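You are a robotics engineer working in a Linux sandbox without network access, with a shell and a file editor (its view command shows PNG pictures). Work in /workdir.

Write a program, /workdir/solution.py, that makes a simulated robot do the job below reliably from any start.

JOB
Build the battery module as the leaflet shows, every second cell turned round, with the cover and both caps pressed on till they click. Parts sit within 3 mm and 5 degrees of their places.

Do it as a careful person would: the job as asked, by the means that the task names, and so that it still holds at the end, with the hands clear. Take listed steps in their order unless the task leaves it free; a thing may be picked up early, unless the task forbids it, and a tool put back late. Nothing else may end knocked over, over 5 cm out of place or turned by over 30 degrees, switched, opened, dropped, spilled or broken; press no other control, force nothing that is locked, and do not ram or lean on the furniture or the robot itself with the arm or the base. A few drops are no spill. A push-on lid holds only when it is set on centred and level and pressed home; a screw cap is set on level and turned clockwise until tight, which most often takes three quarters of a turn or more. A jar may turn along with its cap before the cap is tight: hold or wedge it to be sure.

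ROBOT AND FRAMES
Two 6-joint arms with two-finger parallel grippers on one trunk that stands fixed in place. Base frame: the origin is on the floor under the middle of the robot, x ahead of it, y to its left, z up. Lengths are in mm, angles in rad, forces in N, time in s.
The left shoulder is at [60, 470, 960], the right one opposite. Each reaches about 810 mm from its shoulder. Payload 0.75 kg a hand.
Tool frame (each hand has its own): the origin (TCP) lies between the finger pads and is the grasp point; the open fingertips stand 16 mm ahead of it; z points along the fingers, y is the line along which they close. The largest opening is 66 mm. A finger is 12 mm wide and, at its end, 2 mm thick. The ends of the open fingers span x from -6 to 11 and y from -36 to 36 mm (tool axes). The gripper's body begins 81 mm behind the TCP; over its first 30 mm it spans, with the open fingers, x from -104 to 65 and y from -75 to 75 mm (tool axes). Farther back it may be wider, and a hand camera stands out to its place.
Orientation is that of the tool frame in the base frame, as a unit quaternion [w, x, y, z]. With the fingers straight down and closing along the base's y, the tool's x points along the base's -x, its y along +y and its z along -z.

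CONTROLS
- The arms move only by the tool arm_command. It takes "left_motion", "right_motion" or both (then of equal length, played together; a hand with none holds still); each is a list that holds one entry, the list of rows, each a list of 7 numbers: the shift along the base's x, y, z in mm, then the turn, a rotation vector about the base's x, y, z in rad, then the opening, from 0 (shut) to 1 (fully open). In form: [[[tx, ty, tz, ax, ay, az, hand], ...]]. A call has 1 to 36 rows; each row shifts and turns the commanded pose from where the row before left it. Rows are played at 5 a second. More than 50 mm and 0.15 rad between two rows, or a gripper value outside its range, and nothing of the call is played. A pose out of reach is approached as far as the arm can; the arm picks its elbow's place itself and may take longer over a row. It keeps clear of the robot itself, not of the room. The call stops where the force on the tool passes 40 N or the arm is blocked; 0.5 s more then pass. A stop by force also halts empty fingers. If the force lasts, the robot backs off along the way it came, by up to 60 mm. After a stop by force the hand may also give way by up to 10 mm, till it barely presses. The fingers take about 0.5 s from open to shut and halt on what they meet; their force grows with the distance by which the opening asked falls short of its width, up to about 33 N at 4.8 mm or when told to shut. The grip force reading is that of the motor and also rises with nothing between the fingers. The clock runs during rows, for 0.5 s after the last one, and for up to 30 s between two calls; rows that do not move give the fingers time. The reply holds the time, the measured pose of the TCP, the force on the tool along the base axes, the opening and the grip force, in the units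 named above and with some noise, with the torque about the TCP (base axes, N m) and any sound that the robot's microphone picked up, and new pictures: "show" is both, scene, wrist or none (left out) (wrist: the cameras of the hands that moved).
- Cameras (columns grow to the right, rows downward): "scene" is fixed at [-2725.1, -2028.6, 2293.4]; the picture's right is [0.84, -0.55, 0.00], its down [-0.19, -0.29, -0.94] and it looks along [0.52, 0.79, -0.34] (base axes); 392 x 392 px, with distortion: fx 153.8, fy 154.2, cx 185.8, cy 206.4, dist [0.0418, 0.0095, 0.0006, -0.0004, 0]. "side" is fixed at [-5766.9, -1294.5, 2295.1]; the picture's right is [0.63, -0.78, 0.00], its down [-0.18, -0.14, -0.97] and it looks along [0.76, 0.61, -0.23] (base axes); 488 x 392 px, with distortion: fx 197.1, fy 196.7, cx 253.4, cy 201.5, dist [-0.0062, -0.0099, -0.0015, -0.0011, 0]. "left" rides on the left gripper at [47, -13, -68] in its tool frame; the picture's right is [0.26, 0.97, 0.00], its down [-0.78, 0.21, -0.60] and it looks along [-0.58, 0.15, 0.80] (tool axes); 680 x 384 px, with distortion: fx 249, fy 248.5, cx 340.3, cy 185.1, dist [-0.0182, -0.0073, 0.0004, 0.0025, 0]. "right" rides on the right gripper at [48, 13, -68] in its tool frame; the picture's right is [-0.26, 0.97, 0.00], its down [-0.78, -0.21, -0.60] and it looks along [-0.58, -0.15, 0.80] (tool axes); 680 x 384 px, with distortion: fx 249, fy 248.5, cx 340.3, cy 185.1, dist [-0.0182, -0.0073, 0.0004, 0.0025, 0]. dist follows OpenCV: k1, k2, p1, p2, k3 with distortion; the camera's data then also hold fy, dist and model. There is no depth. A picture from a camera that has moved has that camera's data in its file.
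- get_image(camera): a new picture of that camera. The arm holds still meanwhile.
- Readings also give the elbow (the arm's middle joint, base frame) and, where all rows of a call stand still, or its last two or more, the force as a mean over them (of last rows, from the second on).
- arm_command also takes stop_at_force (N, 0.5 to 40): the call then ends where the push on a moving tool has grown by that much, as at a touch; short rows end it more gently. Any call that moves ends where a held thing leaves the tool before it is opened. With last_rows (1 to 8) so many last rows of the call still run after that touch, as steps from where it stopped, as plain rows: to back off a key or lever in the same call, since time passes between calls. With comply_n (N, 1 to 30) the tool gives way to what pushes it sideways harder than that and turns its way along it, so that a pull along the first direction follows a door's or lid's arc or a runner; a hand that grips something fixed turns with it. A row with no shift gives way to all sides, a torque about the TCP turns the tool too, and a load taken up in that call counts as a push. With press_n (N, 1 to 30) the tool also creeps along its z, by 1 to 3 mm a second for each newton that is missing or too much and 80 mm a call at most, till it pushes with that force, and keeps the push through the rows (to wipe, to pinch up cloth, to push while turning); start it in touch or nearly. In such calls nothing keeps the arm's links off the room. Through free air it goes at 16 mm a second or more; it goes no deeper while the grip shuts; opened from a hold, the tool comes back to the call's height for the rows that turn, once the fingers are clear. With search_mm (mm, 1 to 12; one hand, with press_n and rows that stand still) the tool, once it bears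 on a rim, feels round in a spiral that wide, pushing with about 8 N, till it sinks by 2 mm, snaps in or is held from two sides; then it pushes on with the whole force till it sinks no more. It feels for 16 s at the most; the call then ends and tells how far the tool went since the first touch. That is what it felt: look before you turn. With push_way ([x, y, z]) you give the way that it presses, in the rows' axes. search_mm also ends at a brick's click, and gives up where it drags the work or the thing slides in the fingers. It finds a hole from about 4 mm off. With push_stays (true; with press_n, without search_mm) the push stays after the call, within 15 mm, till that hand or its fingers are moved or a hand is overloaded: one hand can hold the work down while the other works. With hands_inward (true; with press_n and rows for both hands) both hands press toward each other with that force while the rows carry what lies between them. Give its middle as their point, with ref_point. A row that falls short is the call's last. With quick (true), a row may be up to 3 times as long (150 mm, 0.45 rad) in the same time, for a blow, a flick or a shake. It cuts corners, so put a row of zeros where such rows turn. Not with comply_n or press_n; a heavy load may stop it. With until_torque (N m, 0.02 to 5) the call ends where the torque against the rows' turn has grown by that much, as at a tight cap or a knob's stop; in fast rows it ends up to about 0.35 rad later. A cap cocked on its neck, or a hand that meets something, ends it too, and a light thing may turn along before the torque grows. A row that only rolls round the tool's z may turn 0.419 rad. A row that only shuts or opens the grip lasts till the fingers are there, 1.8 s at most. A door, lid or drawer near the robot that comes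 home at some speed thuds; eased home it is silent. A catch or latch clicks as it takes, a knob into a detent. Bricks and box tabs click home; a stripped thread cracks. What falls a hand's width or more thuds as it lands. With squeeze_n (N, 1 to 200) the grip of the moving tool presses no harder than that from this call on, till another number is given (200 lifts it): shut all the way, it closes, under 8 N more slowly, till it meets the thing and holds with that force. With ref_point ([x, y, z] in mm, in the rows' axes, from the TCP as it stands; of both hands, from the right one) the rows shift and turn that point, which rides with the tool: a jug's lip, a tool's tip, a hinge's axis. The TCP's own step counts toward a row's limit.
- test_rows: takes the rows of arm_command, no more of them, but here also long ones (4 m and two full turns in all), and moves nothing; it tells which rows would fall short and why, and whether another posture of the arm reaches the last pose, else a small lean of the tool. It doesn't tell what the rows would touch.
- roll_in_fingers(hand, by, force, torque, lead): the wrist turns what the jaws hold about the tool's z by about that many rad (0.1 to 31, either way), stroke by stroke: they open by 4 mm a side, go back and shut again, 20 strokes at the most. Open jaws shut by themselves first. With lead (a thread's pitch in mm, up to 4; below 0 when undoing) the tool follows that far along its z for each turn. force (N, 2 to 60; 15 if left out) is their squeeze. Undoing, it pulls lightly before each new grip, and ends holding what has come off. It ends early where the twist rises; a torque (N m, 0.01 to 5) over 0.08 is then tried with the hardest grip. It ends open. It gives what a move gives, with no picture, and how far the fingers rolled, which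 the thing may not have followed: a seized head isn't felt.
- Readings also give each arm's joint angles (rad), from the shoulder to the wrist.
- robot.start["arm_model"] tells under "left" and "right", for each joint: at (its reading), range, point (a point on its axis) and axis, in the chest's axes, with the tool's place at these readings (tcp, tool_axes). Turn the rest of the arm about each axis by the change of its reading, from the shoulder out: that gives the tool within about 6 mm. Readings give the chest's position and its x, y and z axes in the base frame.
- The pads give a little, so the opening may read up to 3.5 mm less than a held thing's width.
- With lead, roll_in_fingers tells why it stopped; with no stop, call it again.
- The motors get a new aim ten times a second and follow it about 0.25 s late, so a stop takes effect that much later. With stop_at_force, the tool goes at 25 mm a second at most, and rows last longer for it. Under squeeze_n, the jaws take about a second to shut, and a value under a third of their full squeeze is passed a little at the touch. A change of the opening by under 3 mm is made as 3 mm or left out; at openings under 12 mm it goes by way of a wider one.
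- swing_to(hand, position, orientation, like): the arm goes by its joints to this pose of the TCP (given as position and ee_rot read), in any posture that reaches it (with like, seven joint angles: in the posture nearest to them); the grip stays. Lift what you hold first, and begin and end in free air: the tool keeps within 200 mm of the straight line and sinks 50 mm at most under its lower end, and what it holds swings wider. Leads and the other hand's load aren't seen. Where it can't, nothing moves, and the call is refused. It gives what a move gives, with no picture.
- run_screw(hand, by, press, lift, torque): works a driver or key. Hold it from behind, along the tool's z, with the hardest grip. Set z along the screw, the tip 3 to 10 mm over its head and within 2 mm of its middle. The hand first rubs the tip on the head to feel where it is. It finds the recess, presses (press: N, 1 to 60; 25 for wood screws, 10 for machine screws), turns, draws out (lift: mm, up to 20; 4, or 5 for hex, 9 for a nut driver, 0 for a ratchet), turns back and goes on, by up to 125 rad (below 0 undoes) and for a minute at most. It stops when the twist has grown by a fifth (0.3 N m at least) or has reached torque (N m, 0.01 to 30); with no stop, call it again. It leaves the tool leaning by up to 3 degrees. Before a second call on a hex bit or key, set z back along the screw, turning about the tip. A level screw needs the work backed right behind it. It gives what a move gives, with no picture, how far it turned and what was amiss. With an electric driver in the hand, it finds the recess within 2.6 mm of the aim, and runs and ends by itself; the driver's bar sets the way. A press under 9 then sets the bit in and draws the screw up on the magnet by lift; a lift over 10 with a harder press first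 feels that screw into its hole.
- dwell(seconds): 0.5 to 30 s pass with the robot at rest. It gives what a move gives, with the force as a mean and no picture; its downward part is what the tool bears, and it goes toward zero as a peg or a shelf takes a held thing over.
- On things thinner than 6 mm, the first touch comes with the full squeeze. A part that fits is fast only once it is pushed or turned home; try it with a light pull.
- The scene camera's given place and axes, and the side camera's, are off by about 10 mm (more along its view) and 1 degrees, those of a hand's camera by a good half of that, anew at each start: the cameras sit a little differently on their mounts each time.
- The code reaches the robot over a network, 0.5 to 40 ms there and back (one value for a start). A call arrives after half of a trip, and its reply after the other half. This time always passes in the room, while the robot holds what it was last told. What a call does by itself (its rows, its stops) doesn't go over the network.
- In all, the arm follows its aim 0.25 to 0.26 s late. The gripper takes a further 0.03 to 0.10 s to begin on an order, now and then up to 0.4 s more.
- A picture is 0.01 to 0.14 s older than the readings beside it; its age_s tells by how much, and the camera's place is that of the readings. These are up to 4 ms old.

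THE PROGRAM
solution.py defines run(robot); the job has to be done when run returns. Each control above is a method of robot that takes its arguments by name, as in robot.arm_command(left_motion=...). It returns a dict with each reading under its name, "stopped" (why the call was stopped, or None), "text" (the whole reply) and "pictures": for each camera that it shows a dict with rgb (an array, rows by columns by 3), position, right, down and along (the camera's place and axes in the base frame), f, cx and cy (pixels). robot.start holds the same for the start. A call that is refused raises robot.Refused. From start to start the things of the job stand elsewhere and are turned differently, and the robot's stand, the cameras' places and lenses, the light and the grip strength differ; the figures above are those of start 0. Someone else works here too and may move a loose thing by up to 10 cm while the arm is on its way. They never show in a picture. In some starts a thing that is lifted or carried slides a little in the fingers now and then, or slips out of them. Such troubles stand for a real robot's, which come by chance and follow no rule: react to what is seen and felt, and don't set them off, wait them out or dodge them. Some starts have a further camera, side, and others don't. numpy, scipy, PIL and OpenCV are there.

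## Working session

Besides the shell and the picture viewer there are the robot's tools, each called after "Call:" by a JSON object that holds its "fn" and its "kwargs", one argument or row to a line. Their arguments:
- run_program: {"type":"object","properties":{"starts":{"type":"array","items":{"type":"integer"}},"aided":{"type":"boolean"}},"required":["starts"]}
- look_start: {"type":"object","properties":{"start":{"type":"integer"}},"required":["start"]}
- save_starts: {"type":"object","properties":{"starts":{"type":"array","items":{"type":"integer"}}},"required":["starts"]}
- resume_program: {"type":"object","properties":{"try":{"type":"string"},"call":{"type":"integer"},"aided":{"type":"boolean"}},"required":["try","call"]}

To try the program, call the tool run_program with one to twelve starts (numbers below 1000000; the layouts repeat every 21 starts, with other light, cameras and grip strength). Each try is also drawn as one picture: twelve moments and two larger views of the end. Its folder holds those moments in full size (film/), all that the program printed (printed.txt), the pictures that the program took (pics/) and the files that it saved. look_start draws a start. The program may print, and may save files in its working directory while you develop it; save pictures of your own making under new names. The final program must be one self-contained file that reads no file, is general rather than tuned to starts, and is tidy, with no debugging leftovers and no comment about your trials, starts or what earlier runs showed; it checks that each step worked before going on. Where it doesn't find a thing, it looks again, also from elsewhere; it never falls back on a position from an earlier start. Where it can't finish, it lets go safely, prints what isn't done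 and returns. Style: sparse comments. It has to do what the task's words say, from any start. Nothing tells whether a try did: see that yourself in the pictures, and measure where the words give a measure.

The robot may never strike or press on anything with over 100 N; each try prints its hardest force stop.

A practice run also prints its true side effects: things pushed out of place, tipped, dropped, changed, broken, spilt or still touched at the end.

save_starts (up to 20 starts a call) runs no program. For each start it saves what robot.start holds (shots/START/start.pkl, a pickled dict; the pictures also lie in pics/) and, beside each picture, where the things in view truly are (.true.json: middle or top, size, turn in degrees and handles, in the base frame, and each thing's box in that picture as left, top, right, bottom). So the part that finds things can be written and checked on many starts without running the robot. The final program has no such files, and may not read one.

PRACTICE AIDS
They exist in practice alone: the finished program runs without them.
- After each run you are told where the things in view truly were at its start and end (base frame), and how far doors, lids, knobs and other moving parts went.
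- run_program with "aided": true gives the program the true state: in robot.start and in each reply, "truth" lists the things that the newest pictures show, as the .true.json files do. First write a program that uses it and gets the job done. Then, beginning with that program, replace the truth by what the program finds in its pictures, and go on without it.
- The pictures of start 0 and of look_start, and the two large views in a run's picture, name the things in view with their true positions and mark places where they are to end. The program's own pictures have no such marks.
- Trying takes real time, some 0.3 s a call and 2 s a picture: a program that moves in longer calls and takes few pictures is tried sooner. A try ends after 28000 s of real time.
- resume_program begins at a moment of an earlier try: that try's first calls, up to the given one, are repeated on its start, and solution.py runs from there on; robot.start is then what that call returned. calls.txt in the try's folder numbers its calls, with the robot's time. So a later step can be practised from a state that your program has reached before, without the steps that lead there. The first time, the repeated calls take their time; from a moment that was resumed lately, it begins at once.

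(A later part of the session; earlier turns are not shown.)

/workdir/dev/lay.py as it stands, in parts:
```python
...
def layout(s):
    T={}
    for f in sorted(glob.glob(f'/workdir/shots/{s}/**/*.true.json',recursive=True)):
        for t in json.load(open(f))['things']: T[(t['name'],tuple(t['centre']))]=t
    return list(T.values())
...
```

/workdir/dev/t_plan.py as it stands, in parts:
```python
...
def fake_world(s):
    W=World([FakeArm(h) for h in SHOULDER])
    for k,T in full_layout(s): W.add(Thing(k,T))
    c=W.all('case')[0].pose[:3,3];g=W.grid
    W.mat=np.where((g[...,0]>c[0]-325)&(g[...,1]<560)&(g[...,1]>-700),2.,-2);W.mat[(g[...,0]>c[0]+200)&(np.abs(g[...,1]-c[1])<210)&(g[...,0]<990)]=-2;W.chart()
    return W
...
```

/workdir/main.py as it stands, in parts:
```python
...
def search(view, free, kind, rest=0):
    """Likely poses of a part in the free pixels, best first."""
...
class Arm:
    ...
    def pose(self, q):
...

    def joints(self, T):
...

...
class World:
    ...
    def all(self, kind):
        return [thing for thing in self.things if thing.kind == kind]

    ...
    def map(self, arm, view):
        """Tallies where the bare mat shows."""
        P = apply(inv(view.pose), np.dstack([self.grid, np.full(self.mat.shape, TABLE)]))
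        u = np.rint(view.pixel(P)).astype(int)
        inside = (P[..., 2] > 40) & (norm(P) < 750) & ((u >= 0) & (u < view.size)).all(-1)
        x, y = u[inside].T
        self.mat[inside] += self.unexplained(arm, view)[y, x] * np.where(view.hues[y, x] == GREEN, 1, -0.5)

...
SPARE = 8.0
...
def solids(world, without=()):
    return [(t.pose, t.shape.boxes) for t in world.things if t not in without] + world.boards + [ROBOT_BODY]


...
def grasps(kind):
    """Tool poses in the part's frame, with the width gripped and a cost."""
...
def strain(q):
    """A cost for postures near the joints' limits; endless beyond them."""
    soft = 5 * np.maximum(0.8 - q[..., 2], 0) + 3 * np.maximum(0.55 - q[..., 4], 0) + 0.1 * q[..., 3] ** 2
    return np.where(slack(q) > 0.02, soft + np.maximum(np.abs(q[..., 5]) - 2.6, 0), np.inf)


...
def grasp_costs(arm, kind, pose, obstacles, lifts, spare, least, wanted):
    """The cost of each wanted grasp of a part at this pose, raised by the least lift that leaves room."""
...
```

```bash
cd /workdir && cat src/e_arm.py src/f_world.py
```

```text
# ---------------------------------------------------------------- arms

OPEN = 66.0
STIFFNESS = np.array([43.0, 265.0, 227.0, 10.4, 37.0, 10.4])
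JITTER = np.array([1.3, 2.2, 2.5, 5.0, 5.0, 4.0]) * 1e-3
SUBSETS = [np.flatnonzero(bits) for bits in itertools.product((0, 1), repeat=6)][1:]


class Arm:
    """One arm: its calibration, and joint-level control that allows for sag and friction."""

    def __init__(self, robot, side):
        self.robot, self.side = robot, side
        self.errors = np.zeros(18)  # base pose, joint offsets, tool pose
        self.opening, self.weight = 1.0, 0.0
        self.learnt = np.zeros((2, 6))
        self.take(robot.start)
        self.aim, self.lost = self.q.copy(), True
        self.held = None
        view = View(robot.start["pictures"][side])
        self.told_mount = inv(self.read) @ view.read
        self.mount, self.mount_match = view.find_mount(self.told_mount, self.width)

    def take(self, reply):
        side = self.side
        self.q = np.array(reply[side + "_joint angles"])[[0, 1, 3, 4, 5, 6]] * SIGN[side]
        w, x, y, z = reply[side + "_ee_rot"]
        self.read = frame(reply[side + "_position"], Rotation.from_quat([x, y, z, w]).as_matrix())
        self.width = reply[side + "_width"]
        self.force = np.array(reply.get(side + "_mean force", reply[side + "_wrist_force"]))
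        self.reply = reply

    def base(self):
        return shifted(exp(self.errors[:6]), SHOULDER[self.side])

    def pose(self, q):
        return self.base() @ chain(q + self.errors[6:12])[0] @ exp(self.errors[12:])

    def joints(self, T):
        return inverse(inv(self.base()) @ T @ inv(exp(self.errors[12:]))) - self.errors[6:12]

    def tool(self):
        return shifted(self.pose(self.q), self.read[:3, 3] - SHOULDER[self.side] - chain(self.q)[0][:3, 3])

    def view(self):
        view = View(self.reply["pictures"][self.side])
        view.free &= view.outside_fingers(self.mount, self.width)
        view.q = inverse(shifted(view.read @ inv(self.told_mount), -SHOULDER[self.side]))
        return view

    def jacobian(self, q, point):
        _, axes, points = chain(q + self.errors[6:12])
        base = self.base()
        axes = axes @ base[:3, :3].T
        return np.vstack([np.cross(axes, point - apply(base, points)).T, axes.T])

    def give(self, q, force):
        """How far the joints yield to a force on the fingertips."""
        return self.jacobian(q, apply(self.pose(q), (0, 0, 10)))[:3].T @ force * 1e-3 / STIFFNESS

    def lag(self, q, way):
        """How far each joint rests off its command after moving the given way."""
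        T, _, points = chain(q)
        lever = (1.1 * np.hypot(*points[3, :2]) + 0.7 * np.hypot(*T[:2, 3])) * 1e-3
        forward = np.array([-3, 4, 0, -3, -4, -3])
        backward = np.array([3, 7 + 44 * lever, 13, 3, 2, 3])
        own = np.where(way > 0, forward * 1e-3 + self.learnt[0], backward * 1e-3 + self.learnt[1])
        return own + self.give(q, -self.weight * UP)

    def play(self, aims, rest=1, look=False):
        """Commands these joint angles one after the other, a row each or more."""
        rows, before = [], self.aim
        for aim in aims:
            for n in itertools.count(1):
                T = chain(np.linspace(before, aim, n + 1))[0]
                steps = [np.r_[b[:3, 3] - a[:3, 3], rotvec(b[:3, :3] @ a[:3, :3].T)] for a, b in zip(T, T[1:])]
                if all(norm(s[:3]) < 48 and norm(s[3:]) < 0.145 for s in steps):
                    break
            rows += zip(steps, np.linspace(before, aim, n + 1)[1:])
            before = aim
        rows += [(np.zeros(6), before)] * rest
        for i in range(0, len(rows), 36):
            part = rows[i:i + 36]
            motion = [[[float(v) for v in step] + [float(self.opening)] for step, _ in part]]
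            show = "wrist" if look and i + 36 >= len(rows) else "none"
            self.take(self.robot.arm_command(show=show, **{self.side + "_motion": motion}))
            self.aim = part[-1][1]
            if self.reply["stopped"] or "out of reach" in self.reply["text"]:
                self.aim, self.lost = self.q.copy(), True
                return False
        return True

    def swing(self, q):
        """Goes by the joints to an absolute command."""
        aim = q - self.lag(q, q - self.q)
        T = shifted(chain(aim)[0], SHOULDER[self.side])
        x, y, z, w = Rotation.from_matrix(T[:3, :3]).as_quat().tolist()
        like = np.insert(aim * SIGN[self.side], 2, 0).tolist()
        self.take(self.robot.swing_to(hand=self.side, position=T[:3, 3].tolist(), orientation=[w, x, y, z], like=like))
        self.aim, self.lost = aim, bool(self.reply["stopped"])

    def follow(self, path, learn=0.0, push=0.0, **options):
        """Runs along a list of joint angles, leading each joint by its friction."""
        path = np.array(path)
        aims, at, offset = [], self.q.copy(), self.aim - self.q
        moved, way = np.zeros(6, bool), np.zeros(6)
        for i, q in enumerate(path):
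            ahead = path[min(i + 1, len(path) - 1)] - at
            go = np.abs(ahead) > 4e-4
            way = np.where(go, np.sign(ahead), way)
            offset = np.where(go, -self.lag(q, way), offset)
            at, moved = np.where(go, q, at), moved | go
            aims.append(at + offset - self.give(q, UP * push * (i + 1) / len(path)))
        start = self.q
        done = self.play(aims, **options)
        if done and learn:
            miss = np.clip(self.q - at, -0.02, 0.02)
            stuck = np.abs(self.q - start) < 5e-4
            change = np.where(stuck, miss - 1e-3 * way, learn * miss)
            for j in np.flatnonzero(moved):
                self.learnt[int(way[j] < 0), j] += change[j]
        return done

    def error(self, goal, held):
        return log(inv(goal) @ self.tool() @ held)

    def settle(self, goal, held, tolerance, tries=10):
        """Nudges single joints till the frame held (in the tool) lies at the goal within the tolerance."""
        tolerance = np.array(tolerance, float)
        for _ in range(tries):
            e = self.error(goal, held) / tolerance
            if np.abs(e).max() < 1:
                return True
            J = np.kron(np.eye(2), goal[:3, :3].T) @ self.jacobian(self.q, goal[:3, 3]) / tolerance[:, None]
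            best = np.inf, None
            for use in SUBSETS:
                A = J[:, use]
                step = -np.linalg.solve(A.T @ A + 300 * np.eye(len(use)), A.T @ e)
                cost = ((e + A @ step) ** 2).sum() + 0.3 * ((A * JITTER[use]) ** 2).sum() + 300 * step @ step
                if cost < best[0] and np.abs(step).max() > 5e-4:
                    best = cost, np.bincount(use, step, 6)
            if best[1] is None or not self.follow([self.q + best[1]], learn=0.4):
                break
        return np.abs(self.error(goal, held) / tolerance).max() < 1
# ---------------------------------------------------------------- what is where

Sighting = namedtuple("Sighting", "arm q thing pose information gradient")
ARM_SPREAD = np.array([5, 5, 5, 0.012, 0.012, 0.004, 0.015, 0.015, 0.015, 0.05, 0.05, 0.05,
                       0.7, 0.7, 0.7, 0.005, 0.005, 0.005])
ON_TABLE = np.array([300, 300, 0.1, 0.001, 0.001, 3])
NOISE = np.diag(np.array([0.25, 0.25, 0.3, 0.003, 0.003, 0.002]) ** 2)
MAP_STEP = 5.0


class Thing:
    """A part at rest. Once it has moved, a new Thing stands for it."""

    def __init__(self, kind, pose, spread=ON_TABLE, loose=True):
        self.kind, self.shape, self.loose = kind, SHAPES[kind], loose
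        self.pose = self.anchor = pose
        self.prior = np.diag(np.asarray(spread, float) ** -2.0)
        if loose:
            A = np.kron(np.eye(2), pose[:3, :3])
            self.prior = A.T @ self.prior @ A
        self.index, self.seen, self.last_seen = None, 0.0, -1


class World:
    def __init__(self, arms):
        self.arms, self.things, self.past, self.sightings = arms, [], [], []
        self.covariance = np.diag(np.tile(ARM_SPREAD, len(arms)) ** 2)
        self.looks, self.settled = 0, 0
        self.grid = np.stack(np.meshgrid(*(np.arange(*AREA[:, k], MAP_STEP) for k in (0, 1)), indexing="ij"), -1)
        self.mat = np.zeros(self.grid.shape[:2])
        self.table, self.boards = None, []

    def add(self, thing):
        thing.index = len(self.covariance)
        self.covariance = np.pad(self.covariance, (0, 6))
        self.covariance[-6:, -6:] = np.linalg.inv(thing.prior)
        self.things.append(thing)
        return thing

    def remove(self, thing):
        if thing in self.things:
            self.things.remove(thing)
            self.past.append(thing)

    def all(self, kind):
        return [thing for thing in self.things if thing.kind == kind]

    def lacking(self):
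        """The kinds of which a part has not been found."""
        have = [t.kind for t in self.things] + [arm.held.kind for arm in self.arms if arm.held]
        if "stand" not in have and "separator" not in have:
            return [k for k in KINDS if have.count(k) < KINDS[k][0] and k not in ("stand", "separator")]
        return [k for k in KINDS if have.count(k) < KINDS[k][0] and k != "rack"]

    def linearise(self, arm, q, pose):
        """A pose as the camera has it, and how that changes with the arm's errors."""
        tool, base = arm.pose(q), arm.base()
        J = np.c_[adjoint(base), arm.jacobian(q, np.zeros(3)), adjoint(tool)]
        first = 18 * self.arms.index(arm)
        return inv(tool @ arm.mount) @ pose, -adjoint(inv(pose)) @ J, np.arange(first, first + 18)

    def adjust(self, rounds):
        """Bundle adjustment of the arms' errors and the things' poses."""
        things = self.things + self.past
        for _ in range(rounds):
            H, g = np.zeros_like(self.covariance), np.zeros(len(self.covariance))
            for i, arm in enumerate(self.arms):
                own = np.arange(18 * i, 18 * i + 18)
                H[own, own], g[own] = ARM_SPREAD ** -2.0, -arm.errors * ARM_SPREAD ** -2.0
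            for thing in things:
                own = slice(thing.index, thing.index + 6)
                H[own, own], g[own] = thing.prior, thing.prior @ log(inv(thing.pose) @ thing.anchor)
            for i, s in enumerate(self.sightings):
                pose, J, columns = self.linearise(s.arm, s.q, s.thing.pose)
                J, columns = np.c_[J, np.eye(6)], np.r_[columns, s.thing.index + np.arange(6)]
                r = log(inv(pose) @ s.pose) + s.gradient
                w = 1 / (1 + r @ s.information @ r / 30) if i < self.settled else 1
                H[np.ix_(columns, columns)] += w * J.T @ s.information @ J
                g[columns] += w * J.T @ s.information @ r
            self.covariance, self.settled = np.linalg.inv(H), len(self.sightings)
            step = self.covariance @ g
            for i, arm in enumerate(self.arms):
                arm.errors = arm.errors + step[18 * i:18 * i + 18]
            for thing in things:
                thing.pose = thing.pose @ exp(step[thing.index:thing.index + 6])

    def scene(self, arm, view, without=None):
        items = [(t.shape, inv(view.pose) @ t.pose) for t in self.things if t is not without]
        return items + ([(arm.held.shape, inv(arm.mount) @ arm.held.pose)] if arm.held else [])

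    def measure(self, arm, view, thing, start=None):
        """Fits a thing to the picture and keeps the sighting if it is good."""
        expected, J, columns = self.linearise(arm, view.q, thing.pose)
        J, columns = np.c_[J, np.eye(6)], np.r_[columns, thing.index + np.arange(6)]
        spread = 2 * J @ self.covariance[np.ix_(columns, columns)] @ J.T + 4 * NOISE
        doubt = np.sqrt(np.trace(spread[:3, :3])) * view.focal[0] / norm(apply(expected, thing.shape.middle))
        reaches = (7, 3, 3) if start is not None else (5, 3) if doubt < 2 else (10, 5, 3) if doubt < 6 else (24, 12, 6, 3)
        others = self.scene(arm, view, thing)
        fit = view.fit(thing.shape, expected, spread, others, reaches, start)
        if fit is None or fit.match < 0.55 or fit.hits < 12:
            return False
        shown, alike, _ = view.agreement([(thing.shape, fit.pose)] + others)
        if shown < 0.15 or alike < 0.6:
            return False
        H = fit.information / 2
        soft = np.linalg.solve(np.eye(6) + H @ NOISE, H)
        offset = np.linalg.solve(H + 1e-3 * np.linalg.inv(spread), fit.gradient / 2)
        self.sightings.append(Sighting(arm, view.q, thing, fit.pose, (soft + soft.T) / 2, offset))
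        thing.seen, thing.last_seen = thing.seen + fit.match * min(shown, 0.8), self.looks
        return True

    def observe(self, arm, view):
        """Checks the known things against a picture, and searches it for those that are lacking."""
        self.looks += 1
        view.pose = arm.pose(view.q) @ arm.mount
        gone = []
        for thing in sorted(self.things, key=lambda t: -norm(t.shape.high - t.shape.low)):
            items = [(thing.shape, inv(view.pose) @ thing.pose)] + self.scene(arm, view, thing)
            shown, alike, bare = view.agreement(items)
            if shown < 0.2 or norm(items[0][1][:3, 3]) > 620:
                continue
            before = self.covariance[18 * self.arms.index(arm) + 11, 18 * self.arms.index(arm) + 11]
            if self.measure(arm, view, thing):
                if before > 0.01 ** 2:
                    self.adjust(2)
                    view.pose = arm.pose(view.q) @ arm.mount
            elif shown > 0.45 and bare > 0.3 and thing.loose and thing.kind != "case":
                gone.append(thing)
        for thing in gone:
            self.remove(thing)
        if self.settled < len(self.sightings):
            self.adjust(2)
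        view.pose = arm.pose(view.q) @ arm.mount
        for kind in self.lacking():
            self.discover(arm, view, kind)
        self.map(arm, view)

    def unexplained(self, arm, view):
        _, index, _ = view.draw(self.scene(arm, view), (0, 0), view.size, 1)
        return view.free & (cv2.dilate(np.uint8(index > 0), np.ones((3, 3), np.uint8)) == 0)

    def discover(self, arm, view, kind):
        for quality, pose in search(view, self.unexplained(arm, view), kind):
            if quality < 0.74 or kind not in self.lacking():
                return
            parts = [Thing(kind, pose)]
            if kind == "rack":
                parts = [Thing("stand", pose)] + [Thing("separator", pose @ T) for T in RACK]
                fit = view.fit(SHAPES[kind], inv(view.pose) @ pose, np.diag([10, 10, 5, 0.03, 0.03, 0.1]) ** 2,
                               self.scene(arm, view), (10, 5, 3))
                if fit is None or fit.match < 0.6:
                    continue
                for part in parts:
                    part.start = fit.pose @ inv(pose) @ part.pose
            if any(norm((t.pose - p.pose)[:2, 3]) < 22 for t in self.things for p in parts if t.kind != "stand"):
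                continue
            for part in parts:
                self.add(part)
            if sum(self.measure(arm, view, p, getattr(p, "start", inv(view.pose) @ p.pose)) for p in parts) > len(parts) / 2:
                self.adjust(2)
                view.pose = arm.pose(view.q) @ arm.mount
            else:
                del self.things[-len(parts):], self.sightings[self.settled:]
                self.covariance = self.covariance[:parts[0].index, :parts[0].index]

    def map(self, arm, view):
        """Tallies where the bare mat shows."""
        P = apply(inv(view.pose), np.dstack([self.grid, np.full(self.mat.shape, TABLE)]))
        u = np.rint(view.pixel(P)).astype(int)
        inside = (P[..., 2] > 40) & (norm(P) < 750) & ((u >= 0) & (u < view.size)).all(-1)
        x, y = u[inside].T
        self.mat[inside] += self.unexplained(arm, view)[y, x] * np.where(view.hues[y, x] == GREEN, 1, -0.5)

    def chart(self):
        """Finds the table's outline, and takes what else stands on it for a board that leans back."""
        outline = np.zeros(self.mat.shape, np.uint8)
        cv2.fillConvexPoly(outline, cv2.convexHull(cv2.findNonZero(cv2.erode(np.uint8(self.mat >= 1), np.ones((3, 3))))), 1)
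        self.table = outline > 0
        other = cv2.morphologyEx(np.uint8((self.mat < -0.9) & self.table), cv2.MORPH_OPEN, np.ones((7, 25), np.uint8))
        count, labels = cv2.connectedComponents(other)
        self.boards = []
        for label in range(1, count):
            columns = np.flatnonzero((labels == label).any(0))
            x, y = self.grid[(labels == label)[:, columns].argmax(0), columns].T
            inner = slice(len(x) // 6, len(x) - len(x) // 6)
            slope, foot = np.polyfit(y[inner] - y.mean(), x[inner], 1)
            if np.ptp(y) > 250 and abs(slope) < 0.6 and foot > 450:
                pose = planar(foot - 5, y.mean(), TABLE, -np.arctan(slope)) @ frame(R=turn(1, 0.4))
                self.boards.append((pose, np.array([[(0, 200), (-np.ptp(y) / 2, np.ptp(y) / 2), (0, 310)]])))
                self.table &= labels != label
```

```bash
cd /workdir && cat src/g_plan.py src/h_steps.py dev/t_plan.py dev/data.py solution.py dev/build.py
```

```text
# ---------------------------------------------------------------- planning

Grasp = namedtuple("Grasp", "pose width cost")
Plan = namedtuple("Plan", "cost arm thing grasp goal final")
ROBOT_BODY = (frame(), np.array([[(-300, 205), (-700, 700), (500, 800)]], float))
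PAD = np.array([3.5, 0, 10])
SPARE = 8.0


def finger_points():
    points = []
    for z in (16, 13, 10, 6, 2, -3, -8, -14, -20, -27, -34, -42, -52, -62):
        back, front, outer = -0.8 + 0.366 * (z - 16), 8.9 - 0.2 * (z - 16), min(2.3 - 0.43 * (z - 16), 28)
        for x in np.linspace(back, front if z > -45 else 30, 3 if z > -10 else 5):
            points += [(x, 0.1 * (16 - z), z), (x, outer, z)]
        points += [(x, outer / 2, z) for x in (back, front) if z < 4]
    return np.array(points)


FINGER_POINTS = finger_points()
BODY_BALLS = np.array([(x, y, -80, 22) for x in (-12, 12) for y in (-55, -28, 0, 28, 55)]
                      + [(0, 0, z, 42) for z in (-115, -150, -185, -215)] + [(47, y, -74, 21) for y in (-13, 13)]
                      + [(x, y, -104, 26) for x in (-50, -82) for y in (-8, 8)], float)


def hand_balls(width, held=None):
    """Balls (x, y, z, radius) that cover the hand and what it holds, in the tool frame."""
    points = [(FINGER_POINTS + (0, width / 2, 0)) * (1, s, 1) for s in (1, -1)]
    if held:
        points.append(apply(held.pose, part_points(held.kind)))
    points = np.vstack(points)
    return np.vstack([np.c_[points, np.zeros(len(points))], BODY_BALLS])


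@lru_cache(None)
def part_points(kind):
    return np.vstack([list(itertools.product(*(np.linspace(a, b, int((b - a) / 22) + 2) for a, b in extent)))
                      for extent in SHAPES[kind].boxes])


def solids(world, without=()):
    return [(t.pose, t.shape.boxes) for t in world.things if t not in without] + world.boards + [ROBOT_BODY]


def clearance(poses, balls, obstacles, table=True):
    """The least gap, 30 at most, that the balls have at each of these poses."""
    P = np.float32(apply(poses, balls[:, :3]))
    radii = np.broadcast_to(np.float32(balls[:, 3]), P.shape[:2])
    gaps = np.minimum(P[..., 2] - TABLE - radii, 30) if table else np.full(P.shape[:2], 30.0)
    for pose, boxes in obstacles:
        Q = apply(np.float32(inv(pose)), P)
        low, high = boxes[..., 0].min(0), boxes[..., 1].max(0)
        near = (np.abs(Q - (low + high) / 2) - (high - low) / 2).max(-1) < radii + 30
        d = np.abs(Q[near][:, None] - boxes.mean(2)) - np.ptp(boxes, axis=2) / 2
        d = norm(np.maximum(d, 0)) + np.minimum(d.max(-1), 0)
        gaps[near] = np.minimum(gaps[near], d.min(1, initial=99) - radii[near])
    return gaps.min(1)


@lru_cache(None)
def grasps(kind):
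    """Tool poses in the part's frame, with the width gripped and a cost."""
    across, along = (0, np.pi), (np.pi / 2, -np.pi / 2)
    round_about = np.arange(12) * np.pi / 6
    families = {"cell": [(across, 28, (0, -12), 83, 0)], "separator": [(across, 3, (0,), 81, 0)],
                "link": [(across, 18.2, (0,), 5, 0), (along, 16.2, (0,), 8, 0.2)],
                "cover": [(along, 14, (0,), 37, 0), (across, 56, (0,), 37, 0.5)],
                "red cap": [(round_about, 24, (0,), 10, 0)], "black cap": [(round_about, 24, (0,), 10, 0)]}[kind]
    found = []
    for headings, width, offsets, tip, cost in families:
        for heading, tilt, flip, offset in itertools.product(headings, np.radians(range(0, 75, 5)), (0, np.pi), offsets):
            R = tool_down(heading, tilt) @ turn(2, flip)
            p = offset * np.array([np.cos(heading), np.sin(heading), 0]) - R @ PAD
            p[2] = tip - (FINGER_POINTS[:6] * (1, 0, 1) @ R[2]).min()
            found.append((frame(p, R), width, cost + (tilt / 0.8) ** 2 + abs(offset) / 10))
    return Grasp(*map(np.array, zip(*found)))


def strain(q):
    """A cost for postures near the joints' limits; endless beyond them."""
    soft = 5 * np.maximum(0.8 - q[..., 2], 0) + 3 * np.maximum(0.55 - q[..., 4], 0) + 0.1 * q[..., 3] ** 2
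    return np.where(slack(q) > 0.02, soft + np.maximum(np.abs(q[..., 5]) - 2.6, 0), np.inf)


def crowding(gap, least):
    return np.where(gap > least, 0.15 * np.maximum(6 - gap, 0), np.inf)


def opened(width):
    return min(width + 2 * SPARE, OPEN)


def grasp_costs(arm, kind, pose, obstacles, lifts, spare, least, wanted):
    """The cost of each wanted grasp of a part at this pose, raised by the least lift that leaves room."""
    G = grasps(kind)
    costs = np.full(len(G.cost), np.inf)
    for lift in lifts:
        T = shifted(pose, lift * UP) @ G.pose
        reach = np.maximum(strain(arm.joints(T)), strain(arm.joints(shifted(T, 25 * UP))))
        for width in np.unique(G.width):
            todo = np.flatnonzero(wanted & np.isfinite(reach) & np.isinf(costs) & (G.width == width))
            if len(todo):
                balls = hand_balls(min(width + 2 * spare, OPEN))
                gap = np.minimum(clearance(T[todo], balls, obstacles),
                                 clearance(T[todo], BODY_BALLS, [(shifted(pose, lift * UP), SHAPES[kind].boxes)]))
                costs[todo] = reach[todo] + crowding(gap, least) + 0.02 * lift
    return costs


def staging_places(world, thing):
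    """Upright poses on the bare mat, well clear of its edges and of other things."""
    room = cv2.distanceTransform(np.uint8(world.table & (world.mat >= 1)), cv2.DIST_L2, 5) * MAP_STEP
    radius = norm(thing.shape.high[:2])
    spots = world.grid[::5, ::5][room[::5, ::5] > radius + 12]
    ball = np.array([(0, 0, 0, radius)])
    gaps = clearance(frame(np.c_[spots, np.full(len(spots), TABLE + 5)]), ball, solids(world, [thing]), False)
    turns = thing.shape.turns
    yaws = np.arange(0, 2 * np.pi / turns - 0.01, np.pi / 8) if turns else np.arange(12) * np.pi / 6
    return np.array([planar(x, y, TABLE, yaw) for x, y in spots[gaps > 14] for yaw in yaws]).reshape(-1, 4, 4)


def plans(world, step, things, shunned):
    """Ways to bring one of the things to the step's place, straight or by way of the table, best first."""
    kind, G, found = step.kind, grasps(step.kind), []
    goals = step.goals(world)
    placing, picking = {}, {}
    for arm in world.arms:
        table = [cost + grasp_costs(arm, kind, goal, solids(world, things), step.lifts, 2.5, 0.8, G.cost < np.inf)
                 for goal, cost in goals]
        placing[arm] = np.min(table, 0), np.argmin(table, 0)
        for thing in things:
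            picking[arm, thing] = G.cost + grasp_costs(arm, kind, thing.pose, solids(world, [thing]), [0], SPARE, 2,
                                                       G.cost < np.inf) + shunned(arm, thing)
            total = picking[arm, thing] + placing[arm][0]
            found += [Plan(total[i], arm, thing, i, goals[placing[arm][1][i]][0], True)
                      for i in np.argsort(total)[:6] if np.isfinite(total[i])]
    if kind != "separator" and min([plan.cost for plan in found], default=np.inf) > 4:
        for thing in things:
            found += detours(world, thing, picking, placing)
    return sorted(found, key=lambda plan: plan.cost)


def detours(world, thing, picking, placing):
    kind, G, found = thing.kind, grasps(thing.kind), []
    places = staging_places(world, thing)

    def leg(arm, own):
        best = np.argsort(own)[:30]
        best = best[np.isfinite(own[best])]
        if not len(best):
            return np.full(len(places), np.inf)
        return (strain(arm.joints(places[:, None] @ G.pose[best])) + own[best]).min(1)

    second = np.min([leg(arm, G.cost + placing[arm][0]) for arm in world.arms], 0)
    obstacles = solids(world, [thing])
    for arm in world.arms:
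        own = picking[arm, thing]
        rough = leg(arm, own) + second + 0.002 * norm(places[:, :2, 3] - thing.pose[:2, 3])
        tried = 0
        while tried < 12 and rough.min(initial=np.inf) < np.inf:
            place, tried = places[rough.argmin()], tried + 1
            rough[norm(places[:, :2, 3] - place[:2, 3]) < 30] += 0.7
            first = own + grasp_costs(arm, kind, place, obstacles, [0], 4, 3, own < own.min() + 3)
            then = min((G.cost + placing[a][0] + grasp_costs(a, kind, place, obstacles, [0], SPARE, 4,
                                                             np.isfinite(placing[a][0]))).min() for a in world.arms)
            if np.isfinite(first.min() + then):
                found.append(Plan(first.min() + then + 3, arm, thing, first.argmin(), place, False))
    return found


def within_reach(arm, T):
    """The pose, drawn in toward the shoulder where it is too far."""
    d = apply(T, (0, 0, -HAND)) - arm.base()[:3, 3]
    level = norm(d[..., :2])
    excess = np.maximum(level - np.sqrt(np.maximum(598 ** 2 - d[..., 2] ** 2, 1)), 0)
    return shifted(T, -d * (1, 1, 0) * (excess / level)[..., None])


def straight(arm, A, B, step=6.0):
    d = log(inv(A) @ B)
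    count = int(max(norm(d[:3]) / step, norm(d[3:]) / 0.04)) + 1
    return arm.joints(within_reach(arm, np.array([A @ exp(d * s) for s in np.linspace(0, 1, count + 1)])))


def crossings(arm, a, b):
    """Ways from one posture to another: level ones first, round either way, then straight in the joints."""
    A, B, shoulder = arm.pose(a), arm.pose(b), arm.base()[:3, 3]
    s = np.linspace(0, 1, 41)
    ends = np.array([apply(T, (0, 0, -HAND)) - shoulder for T in (A, B)])
    r, azimuth, z = (np.interp(s, (0, 1), v) for v in (norm(ends[:, :2]), np.arctan2(ends[:, 1], ends[:, 0]), ends[:, 2]))
    wrist = shoulder + np.c_[r * np.cos(azimuth), r * np.sin(azimuth), z]
    D = B[:3, :3] @ A[:3, :3].T
    yaw = np.arctan2(D[1, 0] - D[0, 1], D[0, 0] + D[1, 1])
    for swing in (yaw, yaw - np.copysign(2 * np.pi, yaw)):
        lean = rotvec(turn(2, -swing) @ D)
        R = turn(2, swing * s) @ Rotation.from_rotvec(lean * s[:, None]).as_matrix() @ A[:3, :3]
        yield arm.joints(within_reach(arm, frame(wrist + HAND * R[:, :, 2], R)))
    yield np.linspace(a, b, 41)


def route(world, arm, start, goal, held, width, without=()):
    """Legs of joint angles that lead clear of everything: up, across and down. None if there are none."""
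    A, B = arm.pose(start), arm.pose(goal)
    balls, obstacles = hand_balls(width, held), solids(world, without)
    ends = clearance(np.array([A, B]), balls, obstacles)
    drop = max(T[2, 3] - (apply(T, balls[:, :3])[:, 2] - balls[:, 3]).min() for T in (A, B))
    fallback = None
    for height in TABLE + drop + np.array([0, 50, 90, 135, 160, 190, 230, 280]):
        up = straight(arm, A, shifted(A, max(height - A[2, 3], 0) * UP), 12)
        down = straight(arm, shifted(B, max(height - B[2, 3], 0) * UP), B, 12)
        if any(not sound(leg) or clearance(arm.pose(leg), balls, obstacles).min() < min(end, 6) - 2
               for leg, end in zip((up, down), ends)):
            continue
        for across in crossings(arm, up[-1], down[0]):
            T = arm.pose(across)
            travelled = np.minimum(norm(T[:, :3, 3] - T[0, :3, 3]), norm(T[:, :3, 3] - T[-1, :3, 3]))
            if sound(across) and (clearance(T, balls, obstacles) > np.minimum(8 + 0.3 * travelled, 24)).all():
                if not held or (T[:, 2, :3] @ A[2, :3]).min() > min(B[2, :3] @ A[2, :3], 0.94) - 0.01:
                    return up, across, down
                fallback = fallback or (up, across, down)
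    return fallback


def sound(path):
    return slack(path).min() > min(slack(path[0]), slack(path[-1]), 0) - 0.03 and np.abs(np.diff(path, axis=0)).max() < 0.45


def viewpoints(world, arm, point, distances, without=()):
    """Postures, with their costs, from which the camera sees the point between the open fingers."""
    R = np.array([tool_down(heading, tilt) @ turn(2, flip) for heading in np.arange(16) * np.pi / 8
                  for tilt in np.radians([0, 15, 30, 45]) for flip in (0, np.pi)])
    T = np.concatenate([frame(point - R @ apply(arm.mount, (0, -0.08 * d, d)), R) for d in distances])
    q, rays = arm.joints(T), apply(T, arm.mount[:3, 3]) - point
    cost = strain(q) + 3 * (1 - rays[:, 2] / norm(rays)) + norm(rays) / 150 + 0.4 * np.abs(q - arm.q).max(1)
    keep = np.flatnonzero(np.isfinite(cost) & (rays[:, 2] > 0.5 * norm(rays)))
    keep = keep[clearance(T[keep], hand_balls(OPEN), solids(world)) > 18]
    sight = point + np.linspace(0.12, 0.8, 16)[:, None, None] * rays[keep]
    gaps = clearance(frame(sight.reshape(-1, 3)), np.zeros((1, 4)), solids(world, without), False)
    cost[keep] += 0.2 * np.maximum(10 - gaps.reshape(16, -1).min(0), 0)
    return [(cost[i], q[i], point + rays[i]) for i in keep]
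# ---------------------------------------------------------------- the leaflet's steps

FLOOR, RIB, WASHER, COVER = 2.0, 23.0, 101.0, 88.0


class Step:
    """A part's place in the case's frame, and how far above it the fingers may let go."""

    def __init__(self, name, kind, x, y, z, yaw, lifts, leans=(0,)):
        self.name, self.kind, self.pose, self.lifts, self.leans = name, kind, planar(x, y, z, yaw), lifts, leans
        self.thing = None

    def place(self, world):
        return world.all("case")[0].pose @ self.pose

    def goals(self, world):
        """The poses that would do, with a cost for those that lean."""
        turns = SHAPES[self.kind].turns or 12
        return [(self.place(world) @ frame(R=turn(2, k * 2 * np.pi / turns) @ turn(0, a) @ turn(1, b)), 12 * (abs(a) + abs(b)))
                for k in range(turns) for a in self.leans for b in self.leans]


def leaflet_steps():
    slot = {k: (2.5 - k) * PITCH for k in (1, 2, 3, 4)}
    steps = [Step(f"cell {k}", "cell", 0, slot[k], FLOOR, 0 if k % 2 else np.pi, (0, 8, 12, 15, 17.5)) for k in (1, 3, 2, 4)]
    steps += [Step(f"separator {k}", "separator", 0, (2 - k) * PITCH, RIB, 0, (0, 4, 8, 14, 20)) for k in (1, 2, 3)]
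    steps += [Step(f"link {k}-{k + 1}", "link", POST if k % 2 else -POST, (2 - k) * PITCH, WASHER, np.pi / 2,
                   (0, 3, 5, 7), (0, -0.14, 0.14)) for k in (1, 3, 2)]
    steps.append(Step("cover", "cover", 0, 0, COVER, 0, (0,)))
    return steps + [Step(kind, kind, -POST, slot[k], COVER + 28, 0, (0,)) for kind, k in (("black cap", 1), ("red cap", 4))]
from data import *
from lay import layout
import glob,re
def full_layout(s):
    L={(t['name'],tuple(t['centre'])):t for t in layout(s) if t['name'] in KIND}
    for f in glob.glob(f'/workdir/runs/009_start{s}/log.pkl'):
        for h,r in pickle.load(open(f,'rb'))[1]:
            for t in r['truth']:
                if t['name'] in KIND: L[(t['name'],tuple(t['centre']))]=t
    return [tpose(t) for t in L.values()]
class FakeArm(Arm):
    def __init__(s,side):
        s.side=side;s.errors=np.zeros(18);s.held=None;s.q=s.joints(frame((310,np.sign(SHOULDER[side][1])*500,1030),tool_down(0)))
def fake_world(s):
    W=World([FakeArm(h) for h in SHOULDER])
    for k,T in full_layout(s): W.add(Thing(k,T))
    c=W.all('case')[0].pose[:3,3];g=W.grid
    W.mat=np.where((g[...,0]>c[0]-325)&(g[...,1]<560)&(g[...,1]>-700),2.,-2);W.mat[(g[...,0]>c[0]+200)&(np.abs(g[...,1]-c[1])<210)&(g[...,0]<990)]=-2;W.chart()
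    return W
Held=namedtuple('Held','kind shape pose')
if __name__=='__main__':
  for s in map(int,sys.argv[1:]):
    W=fake_world(s);out=[];t0=time.time()
    for step in leaflet_steps():
        o=''
        for rep in range(3):
            things=[t for t in W.all(step.kind) if t.loose]
            if not things: o='none';break
            P=plans(W,step,things,lambda a,t:0);G=grasps(step.kind);ok=False
            for n,p in enumerate(P[:12]):
                g=G.pose[p.grasp];a=p.arm;qa=a.joints(shifted(p.thing.pose@g,10*UP));qb=a.joints(within_reach(a,shifted(p.goal@g,({'cell':112,'separator':95}.get(step.kind,25) if p.final else 15)*UP)))
                if route(W,a,qa,qb,Held(step.kind,None,inv(g)),G.width[p.grasp],[p.thing]) is not None: ok=True;break
            if not ok: o+=f'FAIL{len(P)}';W.remove(things[0]);break
            o+=f"{a.side[0]}{np.degrees(np.arccos(-g[2,2])):.0f}{'f' if g[2,0]>1e-3 else ''}{'*'*n}"+('' if p.final else '>')
            W.remove(p.thing)
            if p.final: o+=f'/{p.cost:.0f}';break
            W.add(Thing(step.kind,p.goal))
        W.add(Thing(step.kind,step.place(W),loose=False));out.append(o)
    print(s,W.all('case')[0].pose[:2,3].astype(int),' '.join(out),f'{time.time()-t0:.0f}s',flush=True)
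import sys,pickle,time,os; sys.path.insert(0,'/workdir'); sys.path.insert(0,'/workdir/dev')
import numpy as np
np.set_printoptions(precision=2,suppress=True,linewidth=200)
from main import *
from PIL import Image
KIND={'module case':'case','slim prismatic cell':'cell','push-on link':'link','red terminal cap':'red cap','black terminal cap':'black cap','module cover':'cover','cell separator':'separator','separator stand':'stand'}
def tpose(t):
    k=KIND[t['name']];return k,planar(t['centre'][0],t['centre'][1],t['foot_top_z'][0],np.radians(t['yaw']+(0 if k=='link' else 90)))
def overlay(v,items,sc=1,roi=None):
    im=cv2.resize(np.uint8(v.image),None,fx=sc,fy=sc,interpolation=cv2.INTER_CUBIC)
    d,i,f=v.draw(items,np.zeros(2,int),v.size,sc);k=(f[:,0]*100+f[:,1]+np.round(f[:,2:]@[1.3,2.1,3.7])*1000)[i]
    im[(np.diff(k,axis=0,append=k[-1:])!=0)|(np.diff(k,axis=1,append=k[:,-1:])!=0)]=(255,0,255)
    im=im[::-1,::-1]
    if roi: im=im[roi[1]*sc:roi[3]*sc,roi[0]*sc:roi[2]*sc]
    return np.ascontiguousarray(im)
def montage(ims,cols,path='/tmp/m.png'):
    ims=list(ims)+[ims[0]*0]*(-len(ims)%cols)
    Image.fromarray(np.vstack([np.hstack(ims[i:i+cols]) for i in range(0,len(ims),cols)])).save(path)
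import sys,pickle,time,os,re
sys.path.insert(0,'/workdir')
from main import *
def run(robot):
    st=robot.start;A={h:Arm(robot,h) for h in SHOULDER};views=[]
    def go(a,q,look=False):
        Ta,Tb=a.pose(a.q),a.pose(q);n=int(max(norm(Tb[:3,3]-Ta[:3,3])/35,np.abs(q-a.q).max()/.12))+2
        s=np.linspace(0,1,n+1)[1:];s=.5*s+.5*(.5-.5*np.cos(np.pi*s))
        return a.follow(a.q+(q-a.q)*s[:,None],learn=.3,rest=2,look=look)
    for h,a in A.items(): a.swing(a.joints(frame((310,np.sign(SHOULDER[h][1])*500,1030),tool_down(0))))
    for h,a in A.items():
        s=np.sign(SHOULDER[h][1]);home=a.q.copy()
        for x,y,z,hd,t in ((270,560,1040,0,-15),(290,330,1040,-5,-20),(290,110,1030,-15,-10),(440,90,1000,-40,0),(470,250,1010,20,-10),(500,480,1020,-10,-10),(420,330,1020,-100,-20)):
            q=a.joints(frame((x,s*y,z),tool_down(np.radians(hd*s),np.radians(t))))
            if slack(q)<0: print('skip',x,y,q);continue
            go(a,q,True);views.append((h,a.reply))
        go(a,home)
    log_=[]
    if int(os.getcwd().split('start')[-1])%4==0:
        a=A['right'];rng=np.random.default_rng(0)
        for k in range(12):
            T=frame((rng.uniform(420,560),rng.uniform(-200,-50),1000),tool_down(0,rng.uniform(.3,.8)))
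            if slack(a.joints(T))<.1: continue
            held=inv(T)@frame(T[:3,3]-80*UP);G=T@held
            go(a,a.joints(shifted(T,30*UP)));a.follow([a.joints(shifted(T,z*UP)) for z in (24,18,12,6,0)],learn=.3)
            e0=a.error(G,held);c=a.reply['clock'];ok=a.settle(G,held,(.8,.5,2,.02,.02,.012),15);e1=a.error(G,held)
            n=round((a.reply['clock']-c)/.9);a.follow([a.joints(shifted(T,z*UP)) for z in (-3,-6,-9)]);e2=a.error(shifted(G,-9*UP),held)
            log_.append((e0,e1,e2,n,ok))
    pickle.dump((st,views,log_),open('log.pkl','wb'))
import glob
src='\n\n'.join(open(f).read() for f in sorted(glob.glob('/workdir/src/*.py')))
open('/workdir/main.py','w').write(src)
```

```bash
cd /workdir && ls; ls runs shots start0 start0/pics | head -80; cat dev/lay.py; cat dev/t_survey.py
```

```text
__pycache__
dev
main.py
pics
runs
shots
solution.py
src
start0
runs:
002_start1
003_start7
004_start1
005_start6
006_start13
006_start15
008_start20
009_start10
009_start14
009_start19
009_start4
009_start8
009_start9

shots:
0
1
10
11
12
13
14
15
16
17
18
19
2
20
3
4
5
6
7
8
9

start0:
pics

start0/pics:
000_left.json
000_left.png
000_right.json
000_right.png
000_scene.json
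000_scene.png
000_side.json
000_side.png
import glob,json,numpy as np
def layout(s):
    T={}
    for f in sorted(glob.glob(f'/workdir/shots/{s}/**/*.true.json',recursive=True)):
        for t in json.load(open(f))['things']: T[(t['name'],tuple(t['centre']))]=t
    return list(T.values())
if __name__=='__main__':
    for s in range(21):
        L=layout(s)
        if not L: continue
        g=lambda n:' '.join(f"({t['centre'][0]:.0f},{t['centre'][1]:.0f})" for t in L if n in t['name'])
        print(s,'case',g('case'),'cells',g('prism'),'links',g('link'),'cov',g('cover'),'st',g('stand'),'caps',g('cap'))
    print({t['name'] for s in range(20) for t in layout(s)})
from data import *
class R: pass
def report(W,truth):
    tr=[tpose(t) for t in truth if t['name'] in KIND];pairs=[];extra=[]
    for t in W.things:
        c=[(norm((T-t.pose)[:2,3]),i) for i,(k,T) in enumerate(tr) if k==t.kind]
        if c and min(c)[0]<35: pairs.append((t,tr[min(c)[1]][1],min(c)[1]))
        else: extra.append((t.kind,t.pose[:2,3].round(),round(t.seen,1)))
    A=np.array([t.pose[:2,3] for t,T,i in pairs]);B=np.array([T[:2,3] for t,T,i in pairs]);a,b=A-A.mean(0),B-B.mean(0)
    th=np.arctan2((a[:,0]*b[:,1]-a[:,1]*b[:,0]).sum(),(a*b).sum());r=a@turn(2,th)[:2,:2].T-b
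    ye=[np.degrees(wrap((log(inv(T)@t.pose)[5]+th)*t.shape.turns)/max(t.shape.turns,1)) for t,T,i in pairs]
    return f'found {len(pairs)} miss {[(k,T[:2,3]) for i,(k,T) in enumerate(tr) if i not in [p[2] for p in pairs]]} extra {extra} maxerr {norm(r).max():.1f} rms {np.sqrt((r*r).mean()):.2f} yaw {np.abs(ye).max():.1f} minseen {min(t.seen for t in W.things):.1f}'
if __name__=='__main__':
  for s in map(int,sys.argv[1:]):
    st,views,_=pickle.load(open(f'/workdir/runs/009_start{s}/log.pkl','rb'));r=R();r.start=st;t0=time.time()
    A={h:Arm(r,h) for h in SHOULDER};W=World(list(A.values()));truth={}
    for h,rep in views:
        a=A[h];a.take(rep);n=set(W.things);W.observe(a,a.view())
        for t in rep['truth']: truth[(t['name'],tuple(t['centre']))]=t
        if os.environ.get('V'): print(h[0],'+',[t.kind for t in W.things if t not in n],'-',[t.kind for t in n if t not in W.things],len(W.sightings),round(time.time()-t0,1))
    print(s,report(W,truth.values()),'past',len(W.past),f'{time.time()-t0:.1f}s')
    if os.environ.get('V'):
        for a in A.values(): print(a.errors*np.r_[1,1,1,[1e3]*9,1,1,1,1e3,1e3,1e3])
        Image.fromarray(np.uint8(np.clip(128+W.mat*40,0,255))[::-1,::-1]).resize((960,468)).save('/tmp/m.png')
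```

```bash
cd /workdir && python3 - <<'E'
import sys; sys.path.insert(0,'dev')
from data import *
from lay import layout
for s in (0,3,10):
    print(s)
    for t in layout(s):
        print('  ',{k:v for k,v in t.items() if k not in('box',)} if s==0 else (t['name'],t['centre'],t.get('yaw')))
E
```

```text
0
   {'name': 'slim prismatic cell', 'centre': [449.0, -65.0, 795.0], 'size': [28.0, 90.0, 111.0], 'yaw': -32.0, 'tilt': 0, 'foot_top_z': [740.0, 851.0]}
   {'name': 'slim prismatic cell', 'centre': [677.0, 109.0, 795.0], 'size': [28.0, 90.0, 111.0], 'yaw': -117.0, 'tilt': 0, 'foot_top_z': [740.0, 851.0]}
   {'name': 'slim prismatic cell', 'centre': [436.0, 177.0, 795.0], 'size': [28.0, 90.0, 111.0], 'yaw': -96.0, 'tilt': 0, 'foot_top_z': [740.0, 851.0]}
   {'name': 'slim prismatic cell', 'centre': [605.0, 213.0, 795.0], 'size': [28.0, 90.0, 111.0], 'yaw': -159.0, 'tilt': 0, 'foot_top_z': [740.0, 851.0]}
   {'name': 'cell separator', 'centre': [592.0, -257.0, 792.0], 'size': [3.0, 89.0, 93.0], 'yaw': -115.0, 'tilt': 0, 'foot_top_z': [746.0, 839.0]}
   {'name': 'push-on link', 'centre': [524.0, -452.0, 748.0], 'size': [52.0, 18.0, 16.0], 'yaw': 65.0, 'tilt': 0, 'foot_top_z': [740.0, 756.0]}
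   {'name': 'cell separator', 'centre': [566.0, -311.0, 792.0], 'size': [3.0, 89.0, 93.0], 'yaw': -115.0, 'tilt': 0, 'foot_top_z': [746.0, 839.0]}
   {'name': 'cell separator', 'centre': [540.0, -366.0, 792.0], 'size': [3.0, 89.0, 93.0], 'yaw': -115.0, 'tilt': 0, 'foot_top_z': [746.0, 839.0]}
   {'name': 'push-on link', 'centre': [305.0, -344.0, 748.0], 'size': [52.0, 18.0, 16.0], 'yaw': -25.0, 'tilt': 0, 'foot_top_z': [740.0, 756.0]}
   {'name': 'module cover', 'centre': [780.0, -486.0, 765.0], 'size': [152.0, 107.0, 51.0], 'yaw': 38.0, 'tilt': 0, 'foot_top_z': [740.0, 791.0]}
   {'name': 'black terminal cap', 'centre': [532.0, 250.0, 751.0], 'size': [24.0, 24.0, 22.0], 'yaw': 69.0, 'tilt': 0, 'foot_top_z': [740.0, 762.0]}
   {'name': 'red terminal cap', 'centre': [567.0, 347.0, 751.0], 'size': [24.0, 24.0, 22.0], 'yaw': -137.0, 'tilt': 0, 'foot_top_z': [740.0, 762.0]}
   {'name': 'module case', 'centre': [555.0, -100.0, 798.0], 'size': [144.0, 99.0, 100.0], 'yaw': -90.0, 'tilt': 0, 'foot_top_z': [748.0, 848.0]}
3
   ('slim prismatic cell', [704.0, -183.0, 795.0], 41.0)
   ('slim prismatic cell', [595.0, 159.0, 795.0], -161.0)
   ('slim prismatic cell', [491.0, 113.0, 795.0], -170.0)
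   ('slim prismatic cell', [435.0, 243.0, 795.0], 31.0)
   ('cell separator', [540.0, -314.0, 792.0], -80.0)
   ('push-on link', [518.0, -537.0, 748.0], -90.0)
   ('cell separator', [551.0, -373.0, 792.0], -80.0)
   ('push-on link', [386.0, -331.0, 748.0], 18.0)
   ('cell separator', [561.0, -432.0, 792.0], -80.0)
   ('push-on link', [433.0, -460.0, 748.0], 56.0)
   ('module cover', [760.0, -400.0, 765.0], -133.0)
   ('black terminal cap', [524.0, 362.0, 751.0], 180.0)
   ('red terminal cap', [560.0, 423.0, 751.0], 134.0)
   ('module case', [555.0, -100.0, 798.0], -90.0)
   ('separator stand', [551.0, -373.0, 755.0], -80.0)
10
   ('slim prismatic cell', [501.0, 123.0, 795.0], -8.0)
   ('slim prismatic cell', [621.0, 133.0, 795.0], -9.0)
   ('slim prismatic cell', [625.0, 215.0, 795.0], -91.0)
   ('slim prismatic cell', [465.0, 273.0, 795.0], 53.0)
   ('cell separator', [533.0, -227.0, 792.0], -99.0)
   ('push-on link', [502.0, -35.0, 748.0], 71.0)
   ('cell separator', [524.0, -287.0, 792.0], -99.0)
   ('push-on link', [655.0, -172.0, 748.0], -142.0)
   ('cell separator', [514.0, -346.0, 792.0], -99.0)
   ('push-on link', [545.0, -443.0, 748.0], 177.0)
   ('module cover', [754.0, -366.0, 765.0], 158.0)
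   ('separator stand', [524.0, -287.0, 755.0], -99.0)
   ('module case', [605.0, -50.0, 798.0], -90.0)
```

Call:
{"fn": "look_start", "kwargs": {
  "start": 3
}}

```text
clock: 0.0
left_position: [345.0, 77.7, 985.7]
left_ee_rot: [-0.005, 0.002, 1.0, 0.004]
left_wrist_force: [-0.2, 0.1, 0.1]
left_torque: [-0.01, -0.01, 0.0]
left_width: 65.9
left_grasp_force: 0.1
left_joint angles: [0.941, 0.464, 0.0, 1.159, 0.003, 1.531, 0.937]
left_elbow: [170.9, 318.0, 1202.0]
right_position: [336.8, -247.7, 1093.7]
right_ee_rot: [-0.004, 0.0, 1.0, -0.003]
right_wrist_force: [-0.3, 0.7, -0.2]
right_torque: [-0.03, 0.02, 0.03]
right_width: 65.9
right_grasp_force: 0.0
right_joint angles: [0.675, -0.002, 0.0, 1.461, 0.002, 1.693, 0.674]
right_elbow: [105.9, -432.9, 1260.0]
chest position: [-0.0, 0.1, 960.0]
chest axes: [[1.0, -0.0004, 0.0], [0.0004, 1.0, 0.0], [0.0, 0.0, 1.0]]
head pan, tilt: [-0.105, 0.843]
pictures: runs/010_start3/pics/000_scene.png, runs/010_start3/pics/000_right.png, runs/010_start3/pics/000_left.png
```

```bash
cd /workdir && python3 - <<'E'
from PIL import Image
a=[Image.open(f'runs/010_start3/pics/000_{h}.png').rotate(180) for h in ('left','right')]
m=Image.new('RGB',(1360,384));m.paste(a[0],(0,0));m.paste(a[1],(680,0));m.save('/tmp/m.png')
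E
```

```text
(no output)
```

View /tmp/m.png

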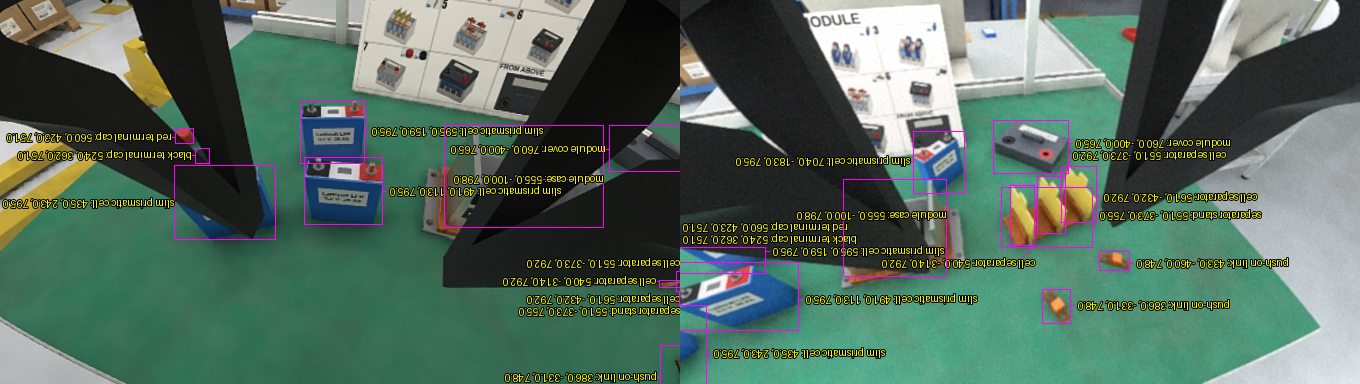

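```bash
cd /workdir && python3 dev/build.py && cat > /tmp/d1.py <<'E'
import sys; sys.path.insert(0,'/workdir/dev')
from t_plan import *
for s in range(21):
    try: W=fake_world(s)
    except Exception as e: print(s,'x');continue
    out=[]
    for t in W.things:
        if t.kind in('case','stand'):continue
        G=grasps(t.kind);o=''
        for a in W.arms:
            c=G.cost+grasp_costs(a,t.kind,t.pose,solids(W,[t]),[0],SPARE,2,G.cost<np.inf)
            r=strain(a.joints(t.pose@G.pose))
            if np.isfinite(c).any(): o+=f'{a.side[0]}{c.min():.1f}'
            elif np.isfinite(r).any(): o+=a.side[0].upper()
        if not re.search('[lr]',o) or min(map(float,re.findall(r'[\d.]+',o)))>2.5: out.append(f'{t.kind}({t.pose[0,3]:.0f},{t.pose[1,3]:.0f},{np.degrees(np.arctan2(t.pose[1,0],t.pose[0,0])):.0f}):{o}')
    print(s,W.all('case')[0].pose[:2,3],len(W.things),' '.join(out))
E
python3 /tmp/d1.py
```

```text
0 [ 555. -100.] 13 cover(780,-486,128):
1 [ 555. -100.] 15 cover(698,-186,172):R
2 [455.   0.] 15 
3 [ 555. -100.] 15 cell(704,-183,131): cover(760,-400,-43):
4 [ 505. -100.] 15 
5 [ 555. -100.] 14 
6 [505. -50.] 15 link(619,-137,29):R
7 [ 455. -200.] 14 
8 [505. -50.] 15 
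9 [ 555. -150.] 15 link(668,-211,-75):R
10 [605. -50.] 15 cell(621,133,81): link(655,-172,-142):R
11 [ 555. -150.] 15 
12 [505. -50.] 15 cell(637,-82,-90):
13 [ 455. -100.] 15 
14 [ 505. -250.] 15 
15 [455. -50.] 15 
16 [555.   0.] 14 cell(689,106,44): cover(774,-341,-110):
17 [505.   0.] 14 
18 [555.   0.] 15 cell(720,323,61): link(609,-144,149):R
19 [ 555. -100.] 15 link(688,-277,-131):R
20 [ 555. -100.] 15 cell(662,-145,81):
```

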